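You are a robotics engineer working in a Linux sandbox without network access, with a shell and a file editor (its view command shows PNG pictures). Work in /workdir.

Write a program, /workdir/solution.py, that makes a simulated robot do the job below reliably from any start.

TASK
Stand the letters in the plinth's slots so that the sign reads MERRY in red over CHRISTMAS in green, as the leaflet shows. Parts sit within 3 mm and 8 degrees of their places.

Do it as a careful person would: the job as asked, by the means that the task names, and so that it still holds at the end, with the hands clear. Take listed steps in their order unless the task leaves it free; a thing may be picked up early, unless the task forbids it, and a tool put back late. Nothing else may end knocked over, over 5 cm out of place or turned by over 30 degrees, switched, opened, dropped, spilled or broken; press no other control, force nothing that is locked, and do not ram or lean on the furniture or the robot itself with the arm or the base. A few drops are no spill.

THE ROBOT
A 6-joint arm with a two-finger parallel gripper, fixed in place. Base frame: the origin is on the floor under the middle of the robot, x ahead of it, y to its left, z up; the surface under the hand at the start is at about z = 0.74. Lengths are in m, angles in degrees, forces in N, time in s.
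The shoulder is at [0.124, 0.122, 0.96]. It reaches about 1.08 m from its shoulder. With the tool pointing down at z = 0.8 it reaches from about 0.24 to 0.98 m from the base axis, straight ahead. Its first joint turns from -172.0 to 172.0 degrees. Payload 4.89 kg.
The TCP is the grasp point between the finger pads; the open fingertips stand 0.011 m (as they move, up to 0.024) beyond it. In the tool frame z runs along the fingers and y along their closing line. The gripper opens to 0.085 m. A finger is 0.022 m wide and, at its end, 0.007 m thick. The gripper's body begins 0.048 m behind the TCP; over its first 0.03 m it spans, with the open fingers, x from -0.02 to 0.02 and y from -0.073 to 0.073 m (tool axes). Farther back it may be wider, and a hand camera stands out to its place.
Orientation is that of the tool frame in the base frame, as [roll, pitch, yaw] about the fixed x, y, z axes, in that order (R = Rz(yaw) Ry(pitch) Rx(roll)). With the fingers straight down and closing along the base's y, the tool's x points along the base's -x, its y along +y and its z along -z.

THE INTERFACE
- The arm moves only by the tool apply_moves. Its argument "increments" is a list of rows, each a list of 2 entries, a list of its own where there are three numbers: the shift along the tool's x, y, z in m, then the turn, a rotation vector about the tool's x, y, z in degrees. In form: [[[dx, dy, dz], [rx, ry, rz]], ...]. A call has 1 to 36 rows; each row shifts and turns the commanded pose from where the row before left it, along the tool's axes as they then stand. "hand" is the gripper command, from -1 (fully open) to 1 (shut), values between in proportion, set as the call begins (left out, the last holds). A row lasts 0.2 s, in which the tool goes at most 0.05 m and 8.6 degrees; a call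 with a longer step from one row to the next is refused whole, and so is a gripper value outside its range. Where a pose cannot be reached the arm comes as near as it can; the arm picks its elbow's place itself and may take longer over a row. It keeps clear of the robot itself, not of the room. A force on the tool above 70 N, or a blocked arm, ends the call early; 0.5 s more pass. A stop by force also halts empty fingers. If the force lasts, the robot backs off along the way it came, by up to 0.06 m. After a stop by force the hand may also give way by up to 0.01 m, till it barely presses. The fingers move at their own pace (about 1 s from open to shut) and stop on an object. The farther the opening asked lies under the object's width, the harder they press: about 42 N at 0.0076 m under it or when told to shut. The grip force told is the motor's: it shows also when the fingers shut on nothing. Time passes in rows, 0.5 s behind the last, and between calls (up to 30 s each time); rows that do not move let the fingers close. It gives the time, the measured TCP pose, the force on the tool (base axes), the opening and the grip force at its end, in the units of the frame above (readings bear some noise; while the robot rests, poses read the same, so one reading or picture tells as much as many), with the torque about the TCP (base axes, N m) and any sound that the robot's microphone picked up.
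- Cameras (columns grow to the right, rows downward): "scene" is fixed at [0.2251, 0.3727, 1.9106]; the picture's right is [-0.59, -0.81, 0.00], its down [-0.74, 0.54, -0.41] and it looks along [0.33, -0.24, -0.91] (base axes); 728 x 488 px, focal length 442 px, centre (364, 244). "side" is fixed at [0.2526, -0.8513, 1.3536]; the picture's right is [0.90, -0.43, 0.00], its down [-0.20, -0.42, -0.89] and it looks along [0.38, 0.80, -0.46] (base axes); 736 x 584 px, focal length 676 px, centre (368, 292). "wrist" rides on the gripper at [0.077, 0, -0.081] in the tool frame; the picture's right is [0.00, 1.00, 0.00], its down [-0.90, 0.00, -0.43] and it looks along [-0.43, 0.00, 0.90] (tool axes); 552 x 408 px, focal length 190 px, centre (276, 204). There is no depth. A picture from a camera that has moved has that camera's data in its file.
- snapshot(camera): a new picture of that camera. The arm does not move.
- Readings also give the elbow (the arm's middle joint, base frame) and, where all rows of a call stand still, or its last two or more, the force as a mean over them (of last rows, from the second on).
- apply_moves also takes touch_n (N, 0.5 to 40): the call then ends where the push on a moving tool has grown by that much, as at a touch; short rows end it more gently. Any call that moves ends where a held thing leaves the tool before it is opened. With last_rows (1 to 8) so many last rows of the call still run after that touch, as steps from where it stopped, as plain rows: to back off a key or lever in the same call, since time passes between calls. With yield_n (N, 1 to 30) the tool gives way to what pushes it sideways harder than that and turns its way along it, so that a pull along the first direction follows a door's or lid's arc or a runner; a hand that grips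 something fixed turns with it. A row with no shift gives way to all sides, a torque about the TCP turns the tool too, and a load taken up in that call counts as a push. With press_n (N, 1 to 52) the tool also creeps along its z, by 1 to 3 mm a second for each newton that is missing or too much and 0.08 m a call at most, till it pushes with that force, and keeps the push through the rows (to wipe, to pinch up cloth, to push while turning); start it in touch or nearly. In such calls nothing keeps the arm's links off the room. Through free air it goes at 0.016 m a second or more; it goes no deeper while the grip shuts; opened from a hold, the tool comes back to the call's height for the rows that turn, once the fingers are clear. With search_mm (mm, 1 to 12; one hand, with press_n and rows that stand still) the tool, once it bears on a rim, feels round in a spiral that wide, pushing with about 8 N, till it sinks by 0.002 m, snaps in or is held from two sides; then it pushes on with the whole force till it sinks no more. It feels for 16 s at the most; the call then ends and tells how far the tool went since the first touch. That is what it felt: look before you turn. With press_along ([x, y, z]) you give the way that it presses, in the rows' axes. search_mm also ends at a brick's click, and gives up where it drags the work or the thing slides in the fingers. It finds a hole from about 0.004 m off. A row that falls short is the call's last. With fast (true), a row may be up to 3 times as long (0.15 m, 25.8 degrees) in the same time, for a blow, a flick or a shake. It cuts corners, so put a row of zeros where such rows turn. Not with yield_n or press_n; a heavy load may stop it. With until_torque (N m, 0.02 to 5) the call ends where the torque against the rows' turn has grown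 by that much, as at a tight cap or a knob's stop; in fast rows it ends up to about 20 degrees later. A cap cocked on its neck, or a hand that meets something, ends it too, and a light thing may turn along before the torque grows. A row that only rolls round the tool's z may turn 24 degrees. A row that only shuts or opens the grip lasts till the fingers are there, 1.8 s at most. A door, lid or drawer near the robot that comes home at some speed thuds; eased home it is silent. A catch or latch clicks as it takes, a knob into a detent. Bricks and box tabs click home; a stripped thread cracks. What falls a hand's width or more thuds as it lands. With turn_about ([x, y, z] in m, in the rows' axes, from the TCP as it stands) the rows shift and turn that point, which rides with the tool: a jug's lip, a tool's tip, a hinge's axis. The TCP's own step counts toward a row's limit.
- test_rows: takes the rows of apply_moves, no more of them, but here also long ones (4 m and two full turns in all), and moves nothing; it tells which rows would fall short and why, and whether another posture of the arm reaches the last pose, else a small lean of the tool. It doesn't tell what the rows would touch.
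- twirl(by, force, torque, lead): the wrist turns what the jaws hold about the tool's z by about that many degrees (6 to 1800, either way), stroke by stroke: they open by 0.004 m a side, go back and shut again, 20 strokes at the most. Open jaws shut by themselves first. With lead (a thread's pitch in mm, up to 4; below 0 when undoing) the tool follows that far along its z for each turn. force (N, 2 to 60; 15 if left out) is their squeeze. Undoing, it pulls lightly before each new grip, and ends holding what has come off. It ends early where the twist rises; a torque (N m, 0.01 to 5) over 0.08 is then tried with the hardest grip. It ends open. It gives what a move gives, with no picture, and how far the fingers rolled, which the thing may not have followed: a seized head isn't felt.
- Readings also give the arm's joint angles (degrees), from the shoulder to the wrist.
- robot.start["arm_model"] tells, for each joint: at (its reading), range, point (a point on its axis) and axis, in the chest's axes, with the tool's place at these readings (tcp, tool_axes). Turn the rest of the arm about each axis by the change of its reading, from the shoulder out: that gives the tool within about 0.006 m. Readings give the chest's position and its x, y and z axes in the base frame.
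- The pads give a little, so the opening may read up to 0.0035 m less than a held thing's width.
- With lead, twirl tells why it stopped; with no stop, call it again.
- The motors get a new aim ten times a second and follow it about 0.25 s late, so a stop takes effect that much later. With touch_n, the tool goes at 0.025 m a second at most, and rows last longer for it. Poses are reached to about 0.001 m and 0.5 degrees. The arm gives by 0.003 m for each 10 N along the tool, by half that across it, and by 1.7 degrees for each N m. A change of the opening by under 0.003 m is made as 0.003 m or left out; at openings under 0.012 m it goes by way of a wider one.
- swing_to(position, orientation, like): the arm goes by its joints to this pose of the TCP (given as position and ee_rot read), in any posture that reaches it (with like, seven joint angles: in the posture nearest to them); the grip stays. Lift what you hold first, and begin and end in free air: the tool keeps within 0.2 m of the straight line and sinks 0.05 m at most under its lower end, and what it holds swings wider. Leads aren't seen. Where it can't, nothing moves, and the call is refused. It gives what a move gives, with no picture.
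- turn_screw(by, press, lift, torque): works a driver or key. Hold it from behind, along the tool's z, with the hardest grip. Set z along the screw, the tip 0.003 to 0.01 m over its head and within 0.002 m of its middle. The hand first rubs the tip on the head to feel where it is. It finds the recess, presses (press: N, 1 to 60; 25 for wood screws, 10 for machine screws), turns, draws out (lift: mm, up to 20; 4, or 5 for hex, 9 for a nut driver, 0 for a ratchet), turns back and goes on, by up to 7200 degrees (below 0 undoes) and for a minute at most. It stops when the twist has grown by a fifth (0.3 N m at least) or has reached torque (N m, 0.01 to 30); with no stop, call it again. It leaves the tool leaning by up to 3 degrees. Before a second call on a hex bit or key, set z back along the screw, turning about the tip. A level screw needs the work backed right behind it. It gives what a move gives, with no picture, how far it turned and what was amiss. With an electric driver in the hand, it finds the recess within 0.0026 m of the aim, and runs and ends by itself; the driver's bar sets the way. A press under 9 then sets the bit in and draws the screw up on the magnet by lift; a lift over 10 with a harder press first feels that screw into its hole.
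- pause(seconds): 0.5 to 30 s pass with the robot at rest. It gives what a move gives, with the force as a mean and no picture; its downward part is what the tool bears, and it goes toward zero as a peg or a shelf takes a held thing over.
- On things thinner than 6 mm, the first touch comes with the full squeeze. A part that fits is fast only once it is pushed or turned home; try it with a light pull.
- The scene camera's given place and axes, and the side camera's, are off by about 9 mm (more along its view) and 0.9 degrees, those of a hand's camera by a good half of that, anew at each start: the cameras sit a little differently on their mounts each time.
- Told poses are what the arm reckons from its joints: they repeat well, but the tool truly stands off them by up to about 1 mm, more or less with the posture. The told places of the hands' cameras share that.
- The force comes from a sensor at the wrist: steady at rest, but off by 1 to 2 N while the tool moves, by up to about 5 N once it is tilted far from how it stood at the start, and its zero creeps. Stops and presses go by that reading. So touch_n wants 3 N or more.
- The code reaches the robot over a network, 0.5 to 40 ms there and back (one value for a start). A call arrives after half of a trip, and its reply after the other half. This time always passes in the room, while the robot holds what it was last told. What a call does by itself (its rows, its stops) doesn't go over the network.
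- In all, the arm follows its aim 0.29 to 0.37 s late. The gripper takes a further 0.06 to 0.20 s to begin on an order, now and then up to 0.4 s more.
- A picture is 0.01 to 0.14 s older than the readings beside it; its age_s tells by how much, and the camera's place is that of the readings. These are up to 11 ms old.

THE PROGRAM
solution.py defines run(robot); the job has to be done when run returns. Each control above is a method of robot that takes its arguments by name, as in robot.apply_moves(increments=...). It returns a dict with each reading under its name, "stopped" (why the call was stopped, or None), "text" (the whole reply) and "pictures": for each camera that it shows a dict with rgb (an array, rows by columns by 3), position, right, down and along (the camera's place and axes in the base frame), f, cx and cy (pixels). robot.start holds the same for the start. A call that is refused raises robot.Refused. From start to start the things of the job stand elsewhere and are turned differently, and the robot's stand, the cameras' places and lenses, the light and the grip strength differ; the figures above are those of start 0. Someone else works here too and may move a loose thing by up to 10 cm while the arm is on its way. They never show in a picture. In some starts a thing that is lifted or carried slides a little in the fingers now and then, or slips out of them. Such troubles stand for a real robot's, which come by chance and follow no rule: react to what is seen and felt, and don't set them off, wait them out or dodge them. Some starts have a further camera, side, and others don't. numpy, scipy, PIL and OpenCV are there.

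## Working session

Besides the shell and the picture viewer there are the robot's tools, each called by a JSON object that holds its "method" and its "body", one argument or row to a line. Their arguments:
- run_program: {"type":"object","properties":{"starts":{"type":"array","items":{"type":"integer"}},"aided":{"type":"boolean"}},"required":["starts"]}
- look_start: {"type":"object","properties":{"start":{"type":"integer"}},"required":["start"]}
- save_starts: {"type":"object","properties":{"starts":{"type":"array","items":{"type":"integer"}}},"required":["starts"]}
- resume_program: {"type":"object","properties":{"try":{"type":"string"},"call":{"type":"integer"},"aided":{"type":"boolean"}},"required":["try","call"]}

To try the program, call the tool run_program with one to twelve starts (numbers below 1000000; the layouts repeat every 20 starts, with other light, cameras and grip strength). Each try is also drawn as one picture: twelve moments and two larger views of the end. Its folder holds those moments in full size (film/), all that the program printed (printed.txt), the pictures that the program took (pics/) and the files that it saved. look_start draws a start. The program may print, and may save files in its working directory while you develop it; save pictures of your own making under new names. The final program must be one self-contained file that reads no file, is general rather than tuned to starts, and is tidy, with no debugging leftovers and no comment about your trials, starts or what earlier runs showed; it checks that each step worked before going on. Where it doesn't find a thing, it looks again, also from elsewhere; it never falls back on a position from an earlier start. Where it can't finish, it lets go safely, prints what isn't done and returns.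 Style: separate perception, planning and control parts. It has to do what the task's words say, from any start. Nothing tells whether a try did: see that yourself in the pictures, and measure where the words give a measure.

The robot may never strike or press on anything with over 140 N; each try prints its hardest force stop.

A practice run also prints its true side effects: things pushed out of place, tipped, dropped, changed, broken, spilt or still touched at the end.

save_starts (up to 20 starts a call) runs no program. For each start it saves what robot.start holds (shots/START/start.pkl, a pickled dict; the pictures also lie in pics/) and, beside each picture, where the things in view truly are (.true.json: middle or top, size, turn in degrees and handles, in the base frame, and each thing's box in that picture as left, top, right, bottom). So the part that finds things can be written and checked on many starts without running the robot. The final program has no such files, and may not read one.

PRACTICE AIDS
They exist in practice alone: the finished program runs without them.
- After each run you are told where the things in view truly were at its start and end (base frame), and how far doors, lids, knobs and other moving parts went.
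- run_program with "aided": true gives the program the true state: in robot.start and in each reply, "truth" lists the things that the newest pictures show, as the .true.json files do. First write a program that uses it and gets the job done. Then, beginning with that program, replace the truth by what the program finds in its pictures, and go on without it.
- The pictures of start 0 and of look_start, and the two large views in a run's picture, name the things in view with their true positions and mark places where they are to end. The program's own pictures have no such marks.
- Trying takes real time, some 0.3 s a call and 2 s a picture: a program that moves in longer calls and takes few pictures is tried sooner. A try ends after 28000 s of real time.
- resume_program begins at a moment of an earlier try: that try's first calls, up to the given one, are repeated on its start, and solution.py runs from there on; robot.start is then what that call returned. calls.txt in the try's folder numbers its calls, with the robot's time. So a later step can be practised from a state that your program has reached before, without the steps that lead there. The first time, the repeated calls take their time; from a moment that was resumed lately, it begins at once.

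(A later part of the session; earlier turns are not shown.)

```bash
cd /workdir; cat src/g_arm.py src/h1_lookout.py src/h2_handler.py src/z_main.py
```

```text
# ======================================================================================
# Control
# ======================================================================================


class Mishap(Exception):
    """A step has failed. Things may have moved around the given place."""

    def __init__(self, what, place=None):
        super().__init__(what)
        self.place = place


class Arm:
    """Moves the tool through poses of the base frame and takes pictures."""

    STILL = [[0.0, 0.0, 0.0], [0.0, 0.0, 0.0]]
    MAX_ROWS = 36

    def __init__(self, robot, planner):
        self.robot, self.planner = robot, planner
        self.reply = robot.start
        self.aim = self.pose
        self.command = None
        self.lens = Lens(robot.start["pictures"]["wrist"], self.pose)

    @property
    def pose(self):
        return make_pose(self.reply["position"], turn("xyz", self.reply["ee_rot"]))

    @property
    def opening(self):
        return self.reply["gripper_width"]

    @property
    def upward_force(self):
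        return self.reply.get("mean force", self.reply["ft_force"])[2]

    def _call(self, rows, **options):
        """Runs the rows; False if they were stopped. The aim is then drawn toward the measured pose."""
        self.reply = self.robot.apply_moves(increments=rows, **options)
        off = inverse(self.aim) @ self.pose
        astray = distance_between(self.aim, self.pose) > 2.5 * MM or angle_between(self.aim, self.pose) > 1.5
        share = 1.0 if astray or self.reply["stopped"] else 0.25
        self.aim = self.aim @ twist_pose(share * np.r_[off[:3, 3], Rotation.from_matrix(off[:3, :3]).as_rotvec()])
        return not self.reply["stopped"]

    def follow(self, stops, step=0.04, **options):
        """Goes along straight lines through the stops; False if it was stopped or a line is out of reach."""
        poses = [self.aim]
        for stop in stops:
            leg = self.planner.line(poses[-1], stop, step, 8.0)
            if leg is None:
                return False
            poses += [*leg[1:], stop]
        for first in range(1, len(poses), self.MAX_ROWS):
            part = poses[first - 1:first + self.MAX_ROWS]
            changes = [inverse(a) @ b for a, b in zip(part, part[1:])]
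            self.aim = part[-1]
            if not self._call([[c[:3, 3].tolist(), Rotation.from_matrix(c[:3, :3]).as_rotvec(degrees=True).tolist()]
                               for c in changes], **options):
                return False
        return True

    def go(self, goal, held=None, **options):
        """Takes a clear route to the goal, with the points (tool frame) of what the hand holds."""
        route = self.planner.route(self.aim, goal, self.opening, held)
        if route is None:
            raise Mishap("no clear way was found")
        if not self.follow(route, **options) or distance_between(self.pose, goal) > 6 * MM:
            raise Mishap("the arm was stopped on its way", self.pose[:3, 3])

    def rise(self, height):
        """Goes straight up, as far as that is in reach and leads no nearer to anything."""
        way = shifted(self.aim, steps(0, height, 0.01)[:, None] * UP)
        gaps = self.planner.clearance(way, self.opening)
        free = self.planner.kinematics.reaches(way) & (gaps > min(gaps[0] - MM, 5 * MM))
        self.follow([way[max(np.append(free, False).argmin() - 1, 0)]], step=0.015)

    def press_down(self, force, **options):
        self._call([self.STILL] * 5, press_n=force, press_along=(-self.aim[2, :3]).tolist(), **options)

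    def relax(self):
        """Gives way to the forces and torques on the tool."""
        self._call([self.STILL] * 4, yield_n=1)
        self.aim = self.pose

    def set_opening(self, opening):
        """Drives the fingers to the opening and waits for them."""
        command = float(np.clip(1 - 2 * opening / Hand.MAX_OPENING, -1, 1))
        if command == self.command:
            return
        self.command = command
        self._call([self.STILL] * 2, hand=command)
        for _ in range(3):
            before = self.opening
            if abs(before - opening) < 1.5 * MM:
                break
            self._call([self.STILL])
            if abs(self.opening - before) < 0.3 * MM:
                break

    def prepare(self, opening):
        """Sets the opening of the empty hand, after rising from anything that the fingers would brush."""
        for _ in range(3):
            if min(self.planner.clearance(self.aim, width) for width in np.linspace(self.opening, opening, 4)) < 4 * MM:
                self.rise(0.02)
        self.set_opening(opening)

    def look(self):
        return View(self.lens, self.robot.snapshot(camera="wrist")["pictures"]["wrist"], self.opening)




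class Lookout:
    """Moves the camera to where it shows what has to be known."""

    POSTS = ((0.6, 0.1), (0.55, 0.3), (0.55, -0.1), (0.48, 0.1))

    def __init__(self, arm, observer):
        self.arm, self.observer = arm, observer
        self.planner, self.scene = arm.planner, observer.scene

    def post(self, x, y):
        """A high pose from which the camera overlooks the table."""
        return make_pose((x, y, self.scene.table + 0.3), TOOL_DOWN @ turn("y", -12))

    def _visit(self, poses):
        """Views from those of the poses that the arm can get to, or else one from where it is."""
        self.arm.prepare(0.0)
        views = []
        for pose in poses:
            with suppress(Mishap):
                self.arm.go(pose)
                views.append(self.arm.look())
        return views or [self.arm.look()]

    def _views_of(self, targets, count, known=()):
        return self._visit(self.planner.survey(self.arm.lens, targets, count, self.arm.pose, [view.tool for view in known]))

    def _sign_targets(self):
        return to_world(self.scene.plinth, np.array([slot.middle for slot in SLOTS]))

    def get_bearings(self):
        """Finds the plinth and the leaflet and calibrates the camera; gives the views that it took."""
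        scene = self.scene
        for post in self.POSTS:
            views = self._visit([self.post(*post)])
            scene.plinth = find_plinth(views, SLOTS, scene.table)
            if scene.plinth is not None:
                behind = to_world(scene.plinth, grid([0.12, 0.18], [-0.24, -0.2, 0.2, 0.24], [0.03]))
                views += self._views_of(np.vstack([self._sign_targets(), behind]), 10, views)
                plinth = calibrate(self.arm.lens, views, scene.plinth)
                leaflet = None if plinth is None else find_leaflet(views, plinth)
                if leaflet is not None:
                    scene.place_plinth(plinth)
                    scene.place_leaflet(leaflet)
                    return views
        raise Mishap("the plinth and its leaflet were not found")

    def _area(self, low, high):
        return grid(steps(low[0], high[0], 0.05), steps(low[1], high[1], 0.05), [self.scene.table + 0.035])

    def survey(self, known=()):
        """Looks over the whole table. Known views, of an empty plinth, go into a finer calibration."""
        scene = self.scene
        x, y = scene.plinth[:2, 3]
        low, high = np.array([x - 0.42, y - 0.65]), np.array([scene.wall, y + 0.72])
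        views = [*known, *self._views_of(self._area(low + [0.05, 0.13], high - [0.04, 0.12]), 32 - len(known) * 2 // 3, known)]
        plinth = calibrate(self.arm.lens, views, scene.plinth) if known else None
        if plinth is not None:
            scene.place_plinth(plinth)
        elif not self.observer.refind_plinth(views):
            self.locate_plinth()
        leaflet = find_leaflet(views, scene.plinth)
        if leaflet is not None:
            scene.place_leaflet(leaflet)
        self.observer.review(views, low, high)

    def search(self, place, radius=0.16):
        """Looks anew at all that is around a place."""
        low, high = place[:2] - radius, place[:2] + radius
        views = self._views_of(self._area(low, high), 10)
        if gaps_to(plinth_boxes(self.scene.plinth), place, 0.0, 1.0) < radius and not self.observer.refind_plinth(views):
            self.locate_plinth()
        self.observer.review(views, low, high)

    def locate_plinth(self):
        """Looks for the plinth from above, from one post after another."""
        views = []
        for post in self.POSTS:
            views += self._visit([self.post(*post)])
            if self.observer.refind_plinth(views):
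                return
        raise Mishap("the plinth was not found again")

    def inspect(self, letter):
        """Checks a letter's name and pose from near by."""
        views = self._visit(self.planner.close_views(self.arm.lens, letter, 2, self.arm.pose))
        shown = self.observer.confirm(letter, views)
        if shown is None:
            views += self._views_of(letter.middle[None], 3, views)
            shown = self.observer.confirm(letter, views)
        if shown is False:
            self.scene.letters.remove(letter)
            raise Mishap(f"the {letter} is not where it was", letter.middle)
        letter.views = tuple(views)

    def check_sign(self):
        """Checks that each letter is home in its slot; one that isn't counts as loose again."""
        self.locate_plinth()
        views = self._views_of(self._sign_targets() + 0.03 * UP, 10)
        self.observer.follow_plinth(views)
        for letter in [letter for letter in self.scene.letters if letter.slot]:
            if not self.observer.confirm(letter, views):
                with suppress(Mishap):
                    self.inspect(letter)


class Handler:
    """Takes, carries and leaves letters, and checks each step."""

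    def __init__(self, arm, observer, strategy):
        self.arm, self.observer, self.strategy, self.scene = arm, observer, strategy, observer.scene
        self.letter = None  # that the hand holds
        self.grasp = None
        self.unloaded = 0.0  # the upward force that the wrist felt before it took the letter

    def carry_out(self, move):
        if isinstance(move, Slide):
            self._slide(move)
            return
        self._take(move)
        leave = move.leave.moved_to(move.goal @ self.grasp.pose)
        if move.slot is None:
            self._put_down(leave)
        else:
            self._insert(move.slot, leave)

    def let_go(self):
        """Puts down what the hand still holds: on a free spot or, failing that, right below."""
        for margin in Strategy.MARGINS:
            leave = self.letter and self.strategy.without([], margin).set_down(self.letter, self.grasp)
            if leave:
                with suppress(Mishap):
                    self._put_down(leave)
        if self.letter:
            self.arm.follow([shifted(self.arm.aim, -0.3 * UP)], step=0.004, touch_n=5)
            self.arm.set_opening(self.grasp.width + 0.015)
            self.arm.rise(0.1)
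            self.letter = None

    def _check_hold(self):
        if self.arm.opening < self.grasp.width - 4 * MM:
            letter, self.letter, place = self.letter, None, self.arm.pose[:3, 3]
            self.arm.rise(0.08)
            raise Mishap(f"the {letter} slipped out of the fingers", place)

    def _carry(self, goal, **options):
        try:
            self.arm.go(goal, to_world(inverse(self.grasp.pose), self.letter.shape.skin), **options)
        finally:
            self._check_hold()

    def _approach(self, letter, access):
        """Goes to where the access begins and looks at the letter; gives the access for the pose that is then seen."""
        arm, planned = self.arm, letter.pose
        arm.prepare(access.opening)
        try:
            arm.go(access.outside)
        except Mishap:
            self.scene.failed_grasps.append(access.tool)
            raise
        if not self.observer.recheck(letter, arm.look()):
            self.scene.letters.remove(letter)
            raise Mishap(f"the {letter} is not as it was seen", letter.middle)
        return access.moved_to(letter.pose @ inverse(planned) @ access.tool)

    def _slide(self, slide):
        """Moves the letter along with the fingertips. It has to be looked at afterwards."""
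        arm, letter = self.arm, slide.letter
        touch = self._approach(letter, slide.touch)
        self.scene.failed_grasps.append(touch.tool)
        arm.follow([touch.outside, shifted(touch.tool, -6 * MM * slide.pressed * UP)], step=0.002, touch_n=4)
        if abs(arm.pose[2, 3] - touch.tool[2, 3]) < 3 * MM:
            start = arm.pose[:3, 3]
            if slide.pressed:
                arm.press_down(6)
            arm.follow([shifted(arm.aim, slide.shift)], step=0.005, touch_n=15 if slide.pressed else 5)
            letter.pose = shifted(letter.pose, (arm.pose[:3, 3] - start) * [1, 1, 0])
        letter.views = ()
        arm.follow([shifted(arm.aim, LIFT * UP)], step=0.01)

    def _take(self, transfer):
        arm, letter = self.arm, transfer.letter
        access = self._approach(letter, transfer.take)
        arm.follow([access.outside, access.tool], step=0.01, touch_n=5)
        if distance_between(arm.pose, access.tool) < 2.5 * MM:
            # The pads centre the letter between them; along them it is gripped where the tool has really come to.
            off = inverse(access.tool) @ arm.pose
            roll = Rotation.from_matrix(off[:3, :3]).as_rotvec()[1]
            grasp = replace(transfer.grasp, pose=transfer.grasp.pose @ twist_pose([off[0, 3], 0, off[2, 3], 0, roll, 0]))
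            self.unloaded = arm.upward_force
            arm.set_opening(0.0)
            if -4 * MM < arm.opening - grasp.width < 3 * MM:
                self.scene.letters.remove(letter)
                self.letter, self.grasp, letter.slot = letter, grasp, None
                if self._lift(transfer.pull):
                    return
                self.letter = None
                self.scene.letters.append(letter)
        self.scene.failed_grasps.append(access.tool)
        arm.set_opening(access.opening)
        arm.follow([access.outside], step=0.01)
        raise Mishap(f"the {letter} could not be picked up", letter.middle)

    def _lift(self, pull=NO_PULL):
        """Frees and lifts the gripped letter; False, with the letter back down, if it sticks in something."""
        arm, start = self.arm, self.arm.aim
        if pull.any() and not arm.follow([shifted(start, pull)], step=0.003, touch_n=6):
            arm.relax()
        for force, wiggle in ((5, 0), (7, 0), (7, 3), (7, -6)):
            if wiggle:
                tenon = make_pose(to_world(inverse(self.grasp.pose), TENON / 2 * UP))
                arm.follow([arm.aim @ tenon @ make_pose(rotation=turn("y", wiggle)) @ inverse(tenon)])
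            height = start[2, 3] + pull[2] + LIFT
            lifted = arm.follow([shifted(arm.aim, (height - arm.aim[2, 3]) * UP)], step=0.005, touch_n=force)
            self._check_hold()
            if lifted and self.unloaded - arm.upward_force < 4.5:
                return True
            if lifted:
                break
            arm.relax()
        arm.follow([shifted(start, pull), start], step=0.005, touch_n=25)
        return False

    def _release(self, leave):
        """Opens the fingers and backs away. The letter is then part of the scene again."""
        arm, letter = self.arm, self.letter
        off = arm.aim[:3, 3] - leave.tool[:3, 3]
        self.letter, letter.pose, letter.views = None, shifted(leave.tool @ inverse(self.grasp.pose), off * [1, 1, 0]), ()
        self.scene.letters.append(letter)
        arm.set_opening(leave.opening)
        arm.follow([shifted(leave.outside, off)], step=0.012)
        return letter

    def _carry_over(self, tool, height):
        """Carries the letter to above the tool pose: by that height or as near to it as the arm reaches."""
        column = shifted(tool, steps(LIFT, height, 0.01)[:, None] * UP)
        self._carry(column[max(np.append(self.arm.planner.kinematics.reaches(column, 5.0), False).argmin() - 1, 0)])

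    def _put_down(self, leave):
        self._carry_over(leave.tool, 0.06)
        if self.arm.follow([shifted(leave.tool, 0.012 * UP)], step=0.004, touch_n=5):
            self.arm.follow([shifted(leave.tool, -0.012 * UP)], step=0.002, touch_n=5)
        self._check_hold()
        self._release(leave).staged = True

    def _aim_anew(self, leave):
        """Checks in a new picture that the plinth has stayed in place, and follows the finer pose that this gives."""
        plinth = self.scene.plinth
        if not self.observer.follow_plinth([self.arm.look()]) or distance_between(plinth, self.scene.plinth) > 5 * MM:
            raise Mishap("the plinth is not where it was", plinth[:3, 3])
        return leave.moved_to(self.scene.plinth @ inverse(plinth) @ leave.tool)

    def _push_home(self, tool, search_mm):
        """Lowers the hand toward the tool pose, feeling for the slot if the letter lands on the rim; whether it went in."""
        arm = self.arm
        arm.follow([shifted(tool, (arm.aim[2, 3] - tool[2, 3]) * UP), shifted(tool, -7 * MM * UP)], step=0.002, touch_n=12)
        self._check_hold()
        landed = arm.pose[2, 3]
        if landed - tool[2, 3] < 2 * MM:
            return True
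        entered = landed - tool[2, 3] < TENON - 4 * MM
        if not entered:
            arm.press_down(12, search_mm=search_mm)
            entered = landed - arm.pose[2, 3] > 4 * MM
        if entered and arm.pose[2, 3] - tool[2, 3] > 2 * MM:
            arm.press_down(18, yield_n=2)
        arm.relax()
        self._check_hold()
        return entered

    def _insert(self, slot, leave):
        """Stands the letter in the slot. It counts as home if it was felt to bottom out; else it has to be looked at."""
        arm = self.arm
        self._carry_over(leave.tool, 0.085)
        leave = self._aim_anew(leave)
        self._carry(shifted(leave.tool, LIFT * UP), step=0.01, touch_n=10)
        leave = self._aim_anew(leave)
        for search_mm in (4, 8):
            if self._push_home(leave.tool, search_mm) or not self._lift():
                home = abs(arm.pose[2, 3] - leave.tool[2, 3]) < 2 * MM
                letter = self._release(leave)
                if home:
                    letter.slot, letter.pose = slot, slot.seat(self.scene.plinth)
                return
        raise Mishap(f"the {self.letter} did not go into its slot", arm.pose[:3, 3])


# ======================================================================================
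# The job
# ======================================================================================


class Job:
    ROUNDS = 3
    STEPS = 18

    def __init__(self, robot):
        self.scene = Scene()
        planner, observer = Planner(Kinematics(robot.start), self.scene), Observer(self.scene)
        self.arm = Arm(robot, planner)
        self.strategy = Strategy(planner)
        self.lookout = Lookout(self.arm, observer)
        self.handler = Handler(self.arm, observer, self.strategy)

    def build_sign(self):
        self.lookout.survey(self.lookout.get_bearings())
        for letter in self.strategy.would_be_shut_in():
            self._advance(letter, None)
        for _ in range(self.ROUNDS):
            for slot in SLOTS:
                self._fill(slot)
            self.lookout.check_sign()
            if not self.scene.empty_slots:
                return

    def _fill(self, slot):
        """Works on the slot until it is filled, or until a new survey doesn't show a way either."""
        letter, surveyed = None, False
        for _ in range(self.STEPS):
            if slot not in self.scene.empty_slots:
                return
            if letter not in self.strategy.candidates(slot):
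                letter = self.strategy.choose(slot)
            if letter is None or not self._advance(letter, slot):
                if surveyed:
                    return
                self.lookout.survey()
                surveyed = True

    def _advance(self, letter, slot):
        """Tries one move that brings the letter nearer to its slot, and looks again if it fails; False if there is none."""
        try:
            name = str(letter)
            if letter in self.scene.letters and not letter.views:
                self.lookout.inspect(letter)
            if letter not in self.scene.letters or letter.slot or str(letter) != name:
                return True
            move = self.strategy.next_move(letter, slot)
            if move is None:
                return False
            if move.letter is letter or move.letter.views:
                self.handler.carry_out(move)
            else:
                self.lookout.inspect(move.letter)
        except Mishap as mishap:
            print(f"Trying again: {mishap}.")
            self.handler.let_go()
            if mishap.place is not None:
                self.lookout.search(mishap.place)
        return True

    def withdraw(self):
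        """Leaves the hand empty and clear of everything."""
        self.handler.let_go()
        self.arm.rise(0.1)
        with suppress(Mishap):
            self.arm.go(self.lookout.post(self.scene.front_lane - 0.05, 0.1))


def run(robot):
    job = Job(robot)
    try:
        job.build_sign()
    except Exception as error:  # whatever it is, the hand has to let go safely
        print(f"Stopped: {error}.")
    job.withdraw()
    if job.scene.empty_slots:
        print("Not in place:", ", ".join(str(slot) for slot in job.scene.empty_slots))
    else:
        print("The sign reads MERRY CHRISTMAS.")
```

```bash
cd /workdir; cat src/f_grasp.py
```

```text
# ======================================================================================
# Planning: grasps and transfers
# ======================================================================================

# Pairs of opposite edges by which a letter can be pinched, in mm: the x and z of the middle between them,
# their distance and their length.
BAR_PINCH = (0, 16.5, 40, 5)
END_PINCH = (0, 36.5, 73, 16)
PINCHES = {
    "E": [(0.6, 69, 30.8, 8)],
    "H": [(0, 48, 32.6, 50)],
    "I": [(0, 48, 8, 50)],
    "M": [(0, 48, 38, 50)],
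    "R": [(0.2, 57, 31.5, 8)],
    "T": [(0, 42, 8, 40), (0, 69, 35, 8)],
    "Y": [(0, 31, 8, 22)],
}


@dataclass
class Grasp:
    pose: np.ndarray  # of the tool, in the letter's frame
    width: float
    by_faces: bool
    cost: float


def covered(surface, rotation, fingertip):
    """Those points of a surface that lie under the pad, as offsets across it and back from its tip."""
    under = ((surface - fingertip) @ rotation)[:, ::2] * [1, -1]
    return under[(np.abs(under[:, 0]) < Hand.PAD_HALF - 0.5 * MM) & (under[:, 1] > 0.5 * MM) & (under[:, 1] < Hand.PAD_LENGTH)]


def tool_pose(rotation, fingertip, width):
    return make_pose(fingertip - hand_at(width).tip * rotation[:, 2], rotation)


def face_grasps(shape):
    for lean in range(-135, 136, 15):
        rotation = turn("y", lean) @ TOOL_DOWN
        for tip in grid(steps(-0.018, 0.018, 0.006), [0], steps(0.017, 0.059, 0.007)):
            under = covered(shape.face, rotation, tip)
            if len(under) >= 16:
                spread = np.linalg.norm(under - under.mean(0), axis=1).mean()
                off_middle = np.linalg.norm(under.mean(0) - [0, 0.018])
                cost = 120 * max(0.011 - spread, 0) + max(1 - len(under) / 60, 0) + 30 * off_middle
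                yield Grasp(tool_pose(rotation, tip, THICKNESS), THICKNESS, True, cost + 12 * abs(tip[2] - 0.038))


def spans_top(shape, tool, width):
    """Whether a pad that closes on the letter's top bears on both sides of its middle."""
    top = on_layers(shape.face[shape.face[:, 2] > LETTER_HEIGHT - 7 * MM, ::2], (-4 * MM, 0.0, 4 * MM))
    tip = to_world(tool, hand_at(width).tip * UP)
    return all(len(covered(top[side * top[:, 0] > MM], tool[:3, :3], tip)) for side in (-1, 1))


def edge_grasps(char):
    for pinch in [BAR_PINCH, *PINCHES.get(char, []), END_PINCH]:
        x, z, width, length = np.array(pinch) * MM
        frame = make_pose((x, 0, z), turn("y", 90 * (pinch is END_PINCH)))
        edge = grid([0], steps(-5.5 * MM, 5.5 * MM, MM), steps((MM - length) / 2, (length - MM) / 2, MM))
        stations = steps(-length / 2 + 0.012, length / 2 - 0.012, 0.013) if length > 0.03 else [0.0]
        for lean in range(-180, 180, 15):
            rotation = turn("x", lean) @ turn("z", 90) @ TOOL_DOWN
            # The fingertip's leading corner goes just short of the far face, or else well beyond the edge.
            across, ahead = rotation[:, 0], rotation[:, 2]
            through = np.sign(ahead[1] + 1e-9)
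            corner = Hand.PAD_HALF * across * np.sign(across[1] * through) * (abs(across[1]) > 0.01)
            tips = [np.array([0, 3.8 * MM * through, along]) - corner for along in np.arange(-12, 13, 3) * MM]
            tips += [0.012 * ahead, 0.006 * ahead]
            for station, options in itertools.product(stations, (tips[:-2], tips[-2:-1], tips[-1:])):
                tip = max(options, key=lambda t: len(covered(edge, rotation, t + station * UP))) + station * UP
                area = len(covered(edge, rotation, tip))
                tool = frame @ tool_pose(rotation, tip, width)
                if area >= 22 and (pinch is not END_PINCH or spans_top(shape_of(char), tool, width)):
                    cost = 1 + (pinch is END_PINCH) + 0.8 * max(1 - area / 100, 0) + 0.3 * (width < 0.01)
                    yield Grasp(tool, width, False, cost)


@lru_cache(None)
def grasps_of(char):
    """The ways to grip the letter in which only the pads touch it, each with the camera on either side."""
    shape, grasps = shape_of(char), []
    for grasp in [*face_grasps(shape), *edge_grasps(char)]:
        hand = hand_at(grasp.width + 2 * MM)
        for pose in (grasp.pose, grasp.pose @ ABOUT_FACE):
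            gaps = shape.distance(to_world(pose, hand.centres)) - hand.radii
            if (gaps > np.where(hand.is_pad, 0, 1.5 * MM)).all():
                grasps.append(replace(grasp, pose=pose))
    return grasps


@dataclass
class Access:
    """How the open hand gets to a grasp, or away from it."""
    tool: np.ndarray
    outside: np.ndarray
    opening: float
    cost: float

    def moved_to(self, tool):
        return replace(self, tool=tool, outside=tool @ inverse(self.tool) @ self.outside)


@dataclass
class Transfer:
    letter: Letter
    grasp: Grasp
    take: Access
    pull: np.ndarray  # the shift that frees the gripped letter before it is lifted
    leave: Access
    slot: Slot = None

    @property
    def goal(self):
        """The pose in which the letter is to be left."""
        return self.leave.tool @ inverse(self.grasp.pose)


@dataclass
class Slide:
    """The shut fingertips move a letter over the table: pressed on its face, or pushing it from behind."""
    letter: Letter
    touch: Access
    shift: np.ndarray
    pressed: bool


LIFT = 0.03
NEAREST_X = 0.34  # to the robot at which a letter is left
NO_PULL = np.zeros(3)
PULLS = [turn("yz", (-climb, way)) @ [length, 0, 0] for length, climb, way in grid((0.015, 0.03), (50, 10), range(0, 360, 30))]
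# The shifts along each slide. Its first stretch is left out, as the letter may touch something where it lies.
SLIDES = [np.r_[0, steps(0.015, length, 0.008)][:, None] * turn("z", way)[:, 0]
          for length, way in grid((0.02, 0.04, 0.08, 0.14, 0.2, 0.28), range(0, 360, 5))]


def lifting(pose, pull):
    """The poses along a pull and the lift after it."""
    share = steps(0, 1, 0.2)[:, None]
    return shifted(pose, np.vstack([share * pull, pull + share * LIFT * UP]))


class TransferPlanner:
    """Chooses how to grip a letter and where to put it, so that the hand keeps a margin from the given things."""

    def __init__(self, planner, things, margin):
        self.planner, self.scene, self.kinematics = planner, planner.scene, planner.kinematics
        self.things, self.margin = things, margin
        self.letters = [thing for thing in things if isinstance(thing, Letter)]

    def _clearance(self, tools, opening):
        return self.planner.clearance(tools, opening, things=self.things)

    def _strain(self, tools):
        """A cost for tool poses that lean or are near the joints' limits; infinite if they can't be held."""
        slack = np.minimum(self.kinematics.slack(tools), self.kinematics.slack(shifted(tools, LIFT * UP)))
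        lean = np.degrees(np.arccos(np.clip(-tools[:, 2, 2], -1, 1)))
        return np.where((slack > 2) & (lean < 76), (lean / 45) ** 2 + lean / 45 + np.maximum(1 - slack / 15, 0), np.inf)

    def _setbacks(self, tools):
        """A cost for tool poses like those in which the hand has failed before."""
        return sum(3 * np.exp(-(distance_between(tools, failed) / 0.015) ** 2 - (angle_between(tools, failed) / 25) ** 2)
                   for failed in self.scene.failed_grasps)

    def access(self, letter, tool, width):
        """The best way for the hand into or out of a grasp on a letter at rest, or None."""
        underside = max(to_world(letter.pose, letter.shape.skin)[:, 2].min(), self.scene.table)
        gripping = self._clearance(tool, width)
        if gripping < self.margin or hand_at(width).lowest(tool) < underside + 1.2 * MM:
            return None
        best = None
        for spare, extra in ((0.018, 0.0), (0.011, 0.2), (0.028, 0.3), (0.007, 0.5)):
            opening = min(width + spare, Hand.MAX_OPENING)
            for back in (unit(UP - tool[:3, 2]), -tool[:3, 2], UP):
                if best is not None and best.cost < extra + 0.2:
                    return best
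                way = shifted(tool, steps(0, 0.144, 0.006)[:, None] * back)
                own = self.planner.clearance(way, opening, things=[letter])
                out = (own > 0.01) & (hand_at(opening).lowest(way) > self.scene.table + 0.085)
                out &= self.planner.clearance(way, 0.0, things=[letter]) > 0.008
                way = way[:out.argmax() + 1 if out.any() else None]
                if own.min() > min(0.3 * spare, 4 * MM) and self.kinematics.reaches(way, 2.0).all():
                    gap = min(self._clearance(way, opening).min(), gripping)
                    cost = extra + 3 * max(1 - gap / 0.012, 0) ** 2
                    if gap >= self.margin and (best is None or cost < best.cost):
                        best = Access(tool, way[-1], opening, cost)
        return best

    def _snags(self, way, shape, things):
        """Whether a letter that goes this way gets deeper into the things than it is at first."""
        gaps = gaps_to(things, to_world(way, shape.skin), 0.0, 0.01)
        depth = np.maximum(min(max(gaps[0].min(), 0) - MM, self.margin) - gaps, 0).sum(1)
        return depth.max() > depth[0] + 0.5 * MM

    def _pulls(self, pose, shape):
        """The pulls after which a letter at this pose can be lifted; one that stands can only go straight up."""
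        if not self._snags(lifting(pose, NO_PULL), shape, self.letters):
            return [NO_PULL]
        things = self.letters + self.scene.blockers
        free = [pull for pull in PULLS if pose[2, 2] < 0.99 and not self._snags(lifting(pose, pull), shape, things)]
        return sorted(free, key=lambda pull: -gaps_to(things, to_world(lifting(pose, pull), shape.skin), 0.0, 4 * MM).sum())[:5]

    def _hand_passes(self, pose, pull, grasp):
        tools = lifting(pose, pull) @ grasp.pose
        return self.kinematics.reaches(tools, 2.0).all() and self._clearance(tools, grasp.width).min() >= self.margin

    def leave(self, letter, grasp, goal):
        """The way out of the grasp once the letter has been lowered to the goal, or None."""
        if self._snags(lifting(goal, NO_PULL), letter.shape, self.letters) or not self._hand_passes(goal, NO_PULL, grasp):
            return None
        return self.access(replace(letter, pose=goal), goal @ grasp.pose, grasp.width)

    def _best(self, letter, gripped, goals, grasps, slot=None):
        """The cheapest transfer to one of the goals (pose, cost) of a letter that has this pose once gripped."""
        poses, widths = np.array([grasp.pose for grasp in grasps]), np.array([grasp.width for grasp in grasps])
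        costs = np.array([grasp.cost for grasp in grasps]) + self._strain(gripped @ poses) + self._setbacks(gripped @ poses)
        for width in np.unique(widths):
            same = np.flatnonzero((widths == width) & np.isfinite(costs))
            costs[same[self._clearance(gripped @ poses[same], width) < self.margin]] = np.inf
        usable, pulls = np.flatnonzero(np.isfinite(costs)), self._pulls(gripped, letter.shape)
        if not (len(usable) and pulls and goals):
            return None
        # The camera sees most when it is on the side where the row is still empty.
        totals = np.array([costs[usable] + self._strain(goal @ poses[usable]) + cost
                           + 0.4 * (slot is not None) * ((goal @ poses[usable])[:, 1, 0] > 0) for goal, cost in goals])
        takes, best, least, tries = {}, None, np.inf, 0
        for j, i in zip(*np.unravel_index(np.argsort(totals, axis=None), totals.shape)):
            grasp, goal = grasps[usable[i]], goals[j][0]
            if totals[j, i] >= least - 0.15 or tries > 400:
                break
            if i not in takes:
                pull = next((pull for pull in pulls if self._hand_passes(gripped, pull, grasp)), None)
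                takes[i] = pull is not None and self.access(letter, gripped @ grasp.pose, grasp.width), pull
            take, pull = takes[i]
            if take and totals[j, i] + take.cost < least - 0.15:
                tries += 1
                leave = self.leave(letter, grasp, goal)
                if leave and totals[j, i] + take.cost + 0.5 * leave.cost < least:
                    best = Transfer(letter, grasp, take, pull, leave, slot)
                    least = totals[j, i] + take.cost + 0.5 * leave.cost
        return best

    def into_slot(self, letter, slot):
        seat = slot.seat(self.scene.plinth)
        if gaps_to(self.letters, to_world(seat, letter.shape.skin), 0.0, 0.01).min() < 2 * MM:
            return None
        goals = [(pose, 0.0) for pose in slot.seats(self.scene.plinth)]
        grasps = [grasp for grasp in grasps_of(letter.char) if grasp.by_faces and grasp.cost < 1.6]
        return self._best(letter, letter.pose, goals, grasps, slot)

    def free_spots(self, count=3):
        """Places on the bare table, within easy reach, that have most room around them."""
        spots = grid(steps(NEAREST_X, 0.62, 0.02), steps(-0.45, 0.7, 0.02), [self.scene.table])
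        spots = spots[self.scene.clutter.room(spots) > 0.06]
        room = gaps_to(self.things, spots + 0.02 * UP, 0.0, 0.12)
        reach = np.linalg.norm((spots - self.kinematics.base)[:, :2], axis=1)
        worth = room - 0.3 * np.maximum(np.abs(reach - 0.47) - 0.08, 0) - 0.04 * np.abs(spots[:, 1] - self.scene.plinth[1, 3])
        chosen = []
        while len(chosen) < count and (room > 0.06).any():
            chosen.append(spots[np.where(room > 0.06, worth, -1).argmax()])
            room = room * (np.linalg.norm(spots - chosen[-1], axis=1) > 0.1)
        return chosen

    def table_goals(self, letter, rests):
        """Poses on free spots, with costs that favour those in which the hand can next lean toward the letter's top."""
        goals = []
        for (k, spot), rest, yaw in itertools.product(enumerate(self.free_spots()), rests, range(0, 360, 30)):
            rotation = turn("z", yaw) @ rest
            place = spot - rotation @ LETTER_MIDDLE * [1, 1, 0] - (letter.shape.skin @ rotation[2]).min() * UP
            goal = make_pose(place, rotation)
            leaning = twist_pose(np.r_[spot + 0.04 * UP, np.cross(UP, rotation[:, 2]) * np.pi / 4])
            slack = self.kinematics.slack(leaning @ make_pose(rotation=turn("z", [[0], [180]]) @ TOOL_DOWN)).max()
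            cost = 0.3 * k + 4 * max(1 - slack / 25, 0) + 1 - rotation[2, 2]
            goals.append((goal, cost + 0.1 * angle_between(letter.pose, goal) / 90))
        return goals

    def stand_up(self, letter):
        return self._best(letter, letter.pose, self.table_goals(letter, letter.shape.rests[:1]), grasps_of(letter.char))

    def lay_down(self, letter):
        rests = [rest for rest in letter.shape.rests[1:] if rest[2, 2] > -0.5]
        return self._best(letter, letter.pose, self.table_goals(letter, rests), grasps_of(letter.char))

    def coax_out(self, letter):
        """A transfer in which the pads meet the faces askew, and turn the loose letter as they close."""
        if letter.staged or abs(letter.pose[2, 1]) > 0.3 or letter.corners[:, 2].min() > self.scene.table + 3 * MM:
            return None
        grasps = [grasp for grasp in grasps_of(letter.char) if grasp.by_faces]
        goals = self.table_goals(letter, [rest for rest in letter.shape.rests if rest[2, 2] > -0.5 and not rest[2, 1] ** 2 > 0.5])
        pivot, along = letter.middle + 0.01 * UP, unit(np.cross(letter.pose[:3, 1], UP))
        for twist, tilt in sorted(grid((-24, -12, 0, 12, 24), (-14, -7, 0, 7, 14)), key=lambda a: np.hypot(a[0], 2 * a[1]))[1:]:
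            skew = twist_pose(np.r_[0, 0, 0, np.radians(twist * UP + tilt * along)])
            transfer = self._best(letter, make_pose(pivot) @ skew @ make_pose(-pivot) @ letter.pose, goals, grasps)
            if transfer:
                return transfer
        return None

    def _fingertips_at(self, tips, costs, yaws):
        """The best poses in which the shut fingertips reach down to one of these points."""
        turns = grid((0, -20, 20, -40, 40), yaws)
        rotations = turn("xz", turns) @ TOOL_DOWN
        raised = Hand.PAD_THICKNESS * np.abs(np.sin(np.radians(turns[:, :1]))) * UP - hand_at(0.0).tip * rotations[..., 2]
        tools = make_pose(tips[:, None] + raised, rotations).reshape(-1, 4, 4)
        costs = np.repeat(costs, len(turns)) + self._strain(tools) + self._setbacks(tools)
        costs[self._clearance(tools, 0.0) < self.margin] = np.inf
        return tools[np.argsort(costs)[:min(np.isfinite(costs).sum(), 60)]]

    def _on_top(self, letter):
        """Poses of the fingertips on the upper face of a letter that lies flat, best where it is broad."""
        face = to_world(letter.pose, letter.shape.face + [0, np.copysign(THICKNESS / 2, letter.pose[2, 1]), 0])
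        backing = (np.linalg.norm(face[::5, None] - face, axis=-1) < 9 * MM).sum(1)
        return self._fingertips_at(face[::5], 2 * (1 - backing / backing.max()), range(0, 360, 30))

    def _behind(self, letter, shift):
        """Poses of the fingertips from which they push the letter along the shift, best in line with its middle."""
        skin, ahead, aside = to_world(letter.pose, letter.shape.skin), unit(shift), np.array([0, -6, 6, -12, 12]) * MM
        rear = letter.middle + (((skin - letter.middle) @ ahead).min() - 0.016) * ahead
        rear[2] = max(skin[:, 2].min(), self.scene.table) + 4 * MM
        yaws = np.degrees(np.arctan2(ahead[1], ahead[0])) + np.arange(0, 360, 90)
        return self._fingertips_at(rear + aside[:, None] * np.cross(UP, ahead), 100 * np.abs(aside), yaws)

    def _room(self, letter, shift):
        """How much room the letter, and a hand over it, would have after this shift."""
        gaps = gaps_to(self.things, to_world(letter.pose, letter.shape.skin) + shift, 0.0, 0.03)
        return gaps.mean() + gaps.min() + gaps_to(self.things, letter.middle + shift + 0.05 * UP, 0.0, 0.09)

    def slide_out(self, letter):
        """A slide that gives a letter that lies or leans more room, or None."""
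        if letter.tilt < 30:
            return None
        flat, least = abs(letter.pose[2, 1]) > 0.95, self._room(letter, NO_PULL) + 5 * MM
        worth = [self._room(letter, way[-1]) - 0.08 * np.linalg.norm(way[-1]) for way in SLIDES]
        ways = [SLIDES[k] for k in np.argsort(worth)[::-1] if worth[k] > least]
        ways = [way for way in ways if letter.middle[0] + way[-1, 0] > NEAREST_X
                and not self._snags(shifted(letter.pose, way), letter.shape, self.things)]
        on_top = self._on_top(letter) if flat and ways else None
        for way in ways[:12] if flat else ways:
            for tool in on_top if flat else self._behind(letter, way[-1]):
                tools = np.concatenate([lifting(tool, NO_PULL), shifted(tool, way), lifting(shifted(tool, way[-1]), NO_PULL)])
                if self.kinematics.reaches(tools, 2.0).all() and self._clearance(tools, 0.0).min() >= self.margin:
                    return Slide(letter, Access(tool, shifted(tool, 2 * LIFT * UP), 0.0, 0.0), way[-1], flat)
        return None

    def set_down(self, letter, grasp):
        """Where on a free spot the held letter can be left, and the way out from there; or None."""
        goals = self.table_goals(letter, letter.shape.rests)
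        costs = self._strain(np.reshape([goal for goal, _ in goals], (-1, 4, 4)) @ grasp.pose) + [cost for _, cost in goals]
        order = np.argsort(costs)[:np.isfinite(costs).sum()]
        return next(filter(None, (self.leave(letter, grasp, goals[k][0]) for k in order)), None)


class Strategy:
    """Decides which letter to move next, and where to."""

    MARGINS = (3 * MM, 0.5 * MM)

    def __init__(self, planner):
        self.planner, self.scene = planner, planner.scene

    def without(self, letters, margin=MARGINS[0]):
        """A planner for the scene as it would be without these letters or other things."""
        things = [thing for thing in self.scene.things if all(thing is not letter for letter in letters)]
        return TransferPlanner(self.planner, things, margin)

    def candidates(self, slot):
        """The loose letters that belong in the slot."""
        return [letter for letter in self.scene.letters
                if letter.slot is None and (letter.colour, letter.char) == (slot.colour, slot.char)]

    def choose(self, slot):
        """Of the letters that belong in the slot, the one that is easiest to put there."""
        def trouble(letter):
            transfer = self.without([letter]).into_slot(letter, slot)
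            return transfer.take.cost if transfer else 4

        letters = self.candidates(slot)
        return min(letters, key=trouble) if len(letters) > 1 else next(iter(letters), None)

    def _step(self, letter, slot, absent, margin):
        """The transfer that brings the letter nearest to its slot, or just out of the way if there is no slot."""
        planner = self.without([letter, *absent], margin)
        direct = slot and planner.into_slot(letter, slot)
        if direct or (letter.staged and letter.tilt < 5):
            return direct or None
        return planner.stand_up(letter) or (None if letter.staged and 60 < letter.tilt < 125 else planner.lay_down(letter))

    def _make_way(self, letter, slot, margin, spared, seated_too):
        """A move of one of the fewest neighbours that have to go before the letter can be moved, or None."""
        places = [letter.middle] + ([slot.seat(self.scene.plinth)[:3, 3]] if slot else [])
        apart = {other: np.linalg.norm(other.middle - places, axis=1).min() for other in self.scene.others(letter)
                 if (seated_too or not other.slot) and (other.colour, other.char) not in SPARES and other not in spared}
        near = sorted((other for other in apart if apart[other] < 0.17), key=lambda other: (bool(other.slot), apart[other]))
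        if len(spared) > 1 or not near or not self._step(letter, slot, near, margin):
            return None
        for other in near[::-1]:
            fewer = [kept for kept in near if kept is not other]
            near = fewer if fewer and self._step(letter, slot, fewer, margin) else near
        return next(filter(None, (self.next_move(other, None, (*spared, letter)) for other in near)), None)

    def _options(self, letter, slot, spared):
        for margin in self.MARGINS:
            yield self._step(letter, slot, [], margin)
            yield self._make_way(letter, slot, margin, spared, False)
            yield self.without([letter], margin).coax_out(letter)
        for margin in self.MARGINS:
            yield self.without([letter], margin).slide_out(letter)
        yield self._make_way(letter, slot, self.MARGINS[-1], spared, True)
        yield self._step(letter, slot, [], -3 * MM)
        yield self.without([letter], -3 * MM).coax_out(letter)
        yield self._step(letter, slot, [self.scene.clutter], 0.0)

    def next_move(self, letter, slot, spared=()):
        """The safest move of the letter or, if others are in the way, of one of them; None if there is no way."""
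        return next(filter(None, self._options(letter, slot, spared)), None)

    def would_be_shut_in(self):
        """The loose letters that are much harder to take once the letters before them stand in the plinth."""
        placed, gone, found = [], [], []
        for slot in self.scene.empty_slots:
            letter = next((letter for letter in self.candidates(slot) if letter not in gone), None)
            if letter is None:
                continue
            gone.append(letter)
            if not letter.staged and gaps_to(placed, letter.middle, 0.0, 0.2) < 0.17:
                free = self.without(gone)
                crowded = TransferPlanner(self.planner, free.things + placed, free.margin)
                now, later = (planner.stand_up(letter) or planner.lay_down(letter) for planner in (free, crowded))
                if now and (later is None or later.take.cost + later.grasp.cost > now.take.cost + now.grasp.cost + 1.2):
                    found.append(letter)
            placed.append(replace(letter, pose=slot.seat(self.scene.plinth)))
        return found
```

```bash
cd /workdir; cat src/e_plan.py
```

```text
# ======================================================================================
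# Planning: reach, clearance, routes and viewpoints
# ======================================================================================


class Kinematics:
    """Closed-form inverse kinematics of the elbow-up posture, sized from the arm model."""

    JOINTS = [0, 1, 3, 4, 5, 6]

    def __init__(self, start):
        model = start["arm_model"]
        point = np.array(model["point"])[self.JOINTS] + start["chest position"]
        axis = np.array(model["axis"])[self.JOINTS]
        tcp = np.array(model["tcp"]) + start["chest position"]

        def apart(a, b, along):
            return np.linalg.norm(np.cross(a - b, along))

        self.base = np.array([point[0, 0], point[0, 1], point[1, 2]])
        self.upper = apart(point[2], point[1], axis[1])
        self.fore = apart(point[3], point[2], axis[1])
        self.hand = abs((tcp - point[4]) @ axis[5])
        centre = tcp - self.hand * axis[5]
        self.offset = (centre - self.base) @ axis[1]
        self.wrist = apart(centre, point[3], axis[1])
        self.limits = np.array(model["range"])[self.JOINTS]
        self.limits[2] = [10.0, 159.0]
        self.limits[4] = [25.0, 155.0]

    def solve(self, poses):
        """Joint angles in degrees for poses of shape (..., 4, 4); NaN where out of reach."""
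        x, z = poses[..., :3, 0], poses[..., :3, 2]
        centre = poses[..., :3, 3] - self.hand * z - self.base
        with np.errstate(invalid="ignore"):
            q1 = np.arctan2(centre[..., 1], centre[..., 0]) - np.arcsin(
                self.offset / np.hypot(centre[..., 0], centre[..., 1]))
            out = np.stack([np.cos(q1), np.sin(q1), 0 * q1], -1)
            q5 = np.arccos(dot(z, np.cross(UP, out)))
            pitch = np.arctan2(-dot(z, out), -z[..., 2])
            link = np.cos(pitch)[..., None] * out - np.sin(pitch)[..., None] * UP
            q6 = np.arctan2(-dot(x, np.cross(z, link)), -dot(x, link))
            joint = centre - self.wrist * link
            r, h = dot(joint, out), joint[..., 2]
            q3 = np.arccos((r * r + h * h - self.upper ** 2 - self.fore ** 2) / (2 * self.upper * self.fore))
        q2 = np.arctan2(r, h) - np.arctan2(self.fore * np.sin(q3), self.upper + self.fore * np.cos(q3))
        return np.degrees(np.stack([q1, q2, q3, q2 + q3 - pitch, q5, q6], -1))

    def slack(self, poses):
        """The degrees of room to the nearest joint limit at each pose; below zero where out of reach."""
        q = self.solve(poses)
        return np.nan_to_num(np.minimum(q - self.limits[:, 0], self.limits[:, 1] - q).min(-1), nan=-90.0)

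    def reaches(self, poses, slack=3.0):
        return self.slack(poses) > slack

    def wrist_balls(self, poses):
        """The middles of balls of radius WRIST_RADIUS that cover the wrist and the forearm's end."""
        q = np.radians(np.nan_to_num(self.solve(poses)))[..., None, :]
        out = np.cos(q[..., 0]) * [1, 0, 0] + np.sin(q[..., 0]) * [0, 1, 0]
        side = np.cross(UP, out)
        bend, pitch = q[..., 1] + q[..., 2], q[..., 1] + q[..., 2] - q[..., 3]
        link = np.cos(pitch) * out - np.sin(pitch) * UP
        forearm = np.sin(bend) * out + np.cos(bend) * UP
        z = poses[..., :3, 2]
        centre = poses[..., :3, 3] - self.hand * z
        joint = centre - self.wrist * link
        end = joint - (self.offset - 0.007) * side
        return np.stack([centre, centre - 0.02 * z, (centre + joint) / 2, joint, joint - 0.02 * link,
                         (joint + end) / 2, end, end - 0.07 * forearm, end - 0.14 * forearm], -2)


WRIST_RADIUS = 0.052
ROUTE_HEIGHTS = np.array([0.13, 0.17, 0.21, 0.25])


class Planner:
    """Finds poses and routes that are in reach and clear of what the scene holds."""

    def __init__(self, kinematics, scene):
        self.kinematics, self.scene = kinematics, scene

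    def clearance(self, poses, opening, held=None, things=None, limit=0.036):
        """How far the hand, and the points that it holds (tool frame), stay from the things, up to the limit.

        The things are those of the scene and the table, unless others are given.
        """
        hand = hand_at(opening)
        centres, radii = hand.centres, hand.radii
        if held is not None:
            centres, radii = np.vstack([centres, held]), np.r_[radii, np.zeros(len(held))]
        wrist = self.kinematics.wrist_balls(poses)
        points = np.concatenate([to_world(poses, centres), wrist], -2)
        radii = np.r_[radii, np.full(wrist.shape[-2], WRIST_RADIUS)]
        gaps = gaps_to(self.scene.things if things is None else things, points, radii, limit)
        if things is None:
            gaps = np.minimum(gaps, points[..., 2] - radii - self.scene.table)
        return gaps.min(-1)

    def line(self, start, goal, step=0.012, step_angle=4.0):
        """Poses along a straight line, turning the way that the wrist allows; None if out of reach."""
        def split(pose):
            z = pose[:3, 2]
            lean = unit(np.cross(-UP, z)) * np.arccos(np.clip(-z[2], -1, 1))
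            return lean, heading(Rotation.from_rotvec(-lean).as_matrix() @ pose[:3, :3] @ TOOL_DOWN)

        (lean0, yaw0), (lean1, yaw1) = split(start), split(goal)
        short = (yaw1 - yaw0 + 180) % 360 - 180
        for yaw in (short, short - np.copysign(360, short)):
            turning = abs(yaw) + np.degrees(np.linalg.norm(lean1 - lean0))
            count = int(np.ceil(max(distance_between(start, goal) / step, turning / step_angle, 1)))
            t = np.linspace(0, 1, count + 1)[:, None]
            rotations = Rotation.from_rotvec(lean0 + t * (lean1 - lean0)).as_matrix() @ turn("z", yaw0 + t * yaw)
            poses = make_pose(start[:3, 3] + t * (goal[:3, 3] - start[:3, 3]), rotations @ TOOL_DOWN)
            slack = np.where(t[:, 0] < 0.5, 0.0, 1.5)
            if (self.kinematics.reaches(poses, slack).all()
                    and np.abs(np.diff(self.kinematics.solve(poses), axis=0)).max() < 40):
                return poses
        return None

    def _raised(self, pose, height, upright):
        """A pose above this one, drawn in toward the robot as far as reach demands."""
        rotation = turn("z", heading(pose[:3, :3] @ TOOL_DOWN)) @ TOOL_DOWN if upright else pose[:3, :3]
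        inward = unit((self.kinematics.base - pose[:3, 3]) * [1, 1, 0])
        place = pose[:3, 3] + max(height - pose[2, 3], 0) * UP
        options = make_pose(place + steps(0, 0.3, 0.02)[:, None] * inward, rotation)
        return options[self.kinematics.reaches(options, 6.0).argmax()]

    def _detours(self, start, goal):
        yield []
        heights = self.scene.table + ROUTE_HEIGHTS
        for upright, height in itertools.product((False, True), heights):
            up, over = self._raised(start, height, upright), self._raised(goal, height, upright)
            yield from ([up], [over], [up, over])
        front = self.scene.front_lane
        for upright, height in itertools.product((False, True), heights[1:]):
            up, over = self._raised(start, height, upright), self._raised(goal, height, upright)
            up_front, over_front = (shifted(p, (min(front - p[0, 3], 0), 0, 0)) for p in (up, over))
            yield from ([up, up_front, over_front, over], [up_front, over_front])

    def _roundabout_ways(self, start, goal):
        random = np.random.default_rng(0)
        for _ in range(150):
            ends = [self._raised(p, self.scene.table + random.choice(ROUTE_HEIGHTS), random.random() < 0.3) for p in (start, goal)]
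            yield [shifted(p, random.normal(0, 0.05, 3) * [1, 1, 0.5]) @ make_pose(rotation=turn("z", random.normal(0, 40)))
                   for p in ends]

    def route(self, start, goal, opening, held=None):
        """Waypoints from start to goal, or None. Only near its ends may a route pass closer than its margin."""
        ends = self.clearance(np.stack([start, goal]), opening, held)
        # The ways to try, each with its margin and with how fast the gap has to widen to that from the ends.
        # What is held gets more room if there is any, as it may slide down in the fingers.
        choices = (([[]] if distance_between(start, goal) < 0.07 else [], 0.012, 0.0),
                   ([] if held is None else self._detours(start, goal), 0.035, 0.25),
                   (self._detours(start, goal), 0.018, 0.15),
                   (itertools.chain(self._detours(start, goal), self._roundabout_ways(start, goal)), 0.012, 0.03))
        for ways, margin, widening in choices:
            for via in ways:
                stops = [start, *via, goal]
                legs = [self.line(a, b) for a, b in zip(stops, stops[1:])]
                if any(leg is None for leg in legs):
                    continue
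                poses = np.concatenate(legs)
                needed = [gap - 2 * MM + widening * distance_between(poses, end) for gap, end in zip(ends, (start, goal))]
                needed = np.minimum(np.minimum(*needed), margin)
                if all((self.clearance(poses[k::4], opening, held) >= needed[k::4]).all()
                       for k in range(min(4, len(poses)))):
                    return stops[1:]
        return None

    def usable(self, poses, opening, margin):
        """Those of the poses that are well in reach and clear of things."""
        poses = poses[self.kinematics.reaches(poses, 8.0)]
        free = [self.clearance(poses[i:i + 300], opening) >= margin for i in range(0, len(poses), 300)]
        return poses[np.concatenate(free)] if free else poses

    def sight(self, lens, poses, targets, opening, border, blocked=True):
        """For each tool pose and target: whether the camera shows it, and the vector from it to the camera."""
        cameras = poses @ lens.mount
        local = to_world(inverse(cameras), targets)
        room = cv2.distanceTransform(np.pad(lens.past_hand(opening), 1), cv2.DIST_L2, 3)[1:-1, 1:-1]
        seen = (local[..., 2] > 0.03) & (sample(room, lens.pixels(local)) * local[..., 2] / lens.f > border)
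        for camera, row in zip(cameras, seen) if blocked else ():
            for box in self.scene.blockers:
                row &= ~box.hides(camera[:3, 3], targets)
        return seen, cameras[:, None, :3, 3] - targets

    def survey(self, lens, targets, count, start, known=()):
        """Up to count tool poses that show the targets from above and from all sides, in a short tour."""
        low, high = targets.min(0) - 0.16, targets.max(0) + 0.16
        pitch = np.clip(np.sqrt(np.prod((high - low)[:2]) / 130), 0.04, 0.1)
        places = grid(steps(max(low[0], 0.36), high[0], pitch), steps(low[1], high[1], pitch), [self.scene.table + 0.21])
        rotations = np.array([turn("z", yaw) @ TOOL_DOWN @ turn("y", tilt)
                              for yaw in range(-135, 181, 45) for tilt in (-25, 0, 20)])
        poses = self.usable(make_pose(places[:, None], rotations).reshape(-1, 4, 4), 0.0, 0.025)
        poses = np.concatenate([np.reshape(known, (-1, 4, 4)), poses])
        seen, rays = self.sight(lens, poses, targets, 0.0, 0.02)
        distance = np.linalg.norm(rays, axis=-1)
        steep = rays[..., 2] / distance
        sector = np.where(steep > 0.93, 6, (np.arctan2(rays[..., 1], rays[..., 0]) / np.pi * 3 % 6).astype(int) % 6)
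        worth = seen * (steep > 0.45) * np.minimum(1, 0.27 / distance) ** 2
        covered, index, chosen = np.zeros((len(targets), 7)), np.arange(len(targets)), []
        for k in range(min(len(known) + count, len(poses))):
            need = 1 / (0.5 + covered.sum(1))
            best = k if k < len(known) else (np.maximum(worth - covered[index, sector], 0) @ need).argmax()
            covered[index, sector[best]] = np.maximum(covered[index, sector[best]], worth[best])
            if best >= len(known) and best not in chosen:
                chosen.append(best)
        return self.tour(poses[chosen], start)

    def close_views(self, lens, letter, count, start):
        """Up to count tool poses that show the letter's faces from near by and from different sides."""
        places = letter.middle * [1, 1, 0] + grid(*[np.arange(-0.2, 0.21, 0.04)] * 2,
                                                  self.scene.table + np.array([0.125, 0.16, 0.2]))
        rotations = np.array([turn("z", yaw) @ TOOL_DOWN @ turn("y", tilt)
                              for yaw in range(-150, 181, 30) for tilt in (-45, -25, 0, 25)])
        poses = make_pose(places[:, None], rotations).reshape(-1, 4, 4)
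        poses = poses[self.kinematics.reaches(poses, 8.0)]
        seen, rays = self.sight(lens, poses, letter.corners, 0.0, 0.012, blocked=False)
        poses, rays = poses[seen.all(1)], rays[seen.all(1)].mean(1)
        distance, rays = np.linalg.norm(rays, axis=1), unit(rays)
        worth = (0.25 + np.abs(rays @ letter.pose[:3, 1]) ** 2) * np.minimum(0.17 / distance, 1) ** 1.5 * (rays[:, 2] > 0.4)
        things = [thing for thing in self.scene.things if thing is not letter]
        chosen = [start]
        for _ in range(count):
            order = np.argsort(-worth / (1 + self.effort(chosen[-1], poses) / 60))
            for part in np.array_split(order, len(order) // 60 + 1):
                lines = letter.middle + rays[part, None] * steps(0.025, 0.15, 0.01)[:, None]
                good = (self.clearance(poses[part], 0.0) > 0.02) & (gaps_to(things, lines, 0.0, 0.02).min(1) > 0.012)
                if good.any():
                    best = part[good.argmax()]
                    chosen.append(poses[best])
                    worth *= 1 - 0.9 * ramp(rays @ rays[best], 0.5, 0.95)
                    break
        return chosen[1:]

    def effort(self, start, poses):
        """Roughly the rows that it takes to get to each pose."""
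        roll = np.abs(self.kinematics.solve(poses)[..., 5] - self.kinematics.solve(start)[..., 5])
        return np.maximum(distance_between(poses, start) / 0.045, np.nan_to_num(roll, nan=180.0) / 8)

    def tour(self, poses, start):
        left, order = list(poses), [start]
        while left:
            order.append(left.pop(self.effort(order[-1], np.array(left)).argmin()))
        return order[1:]
```

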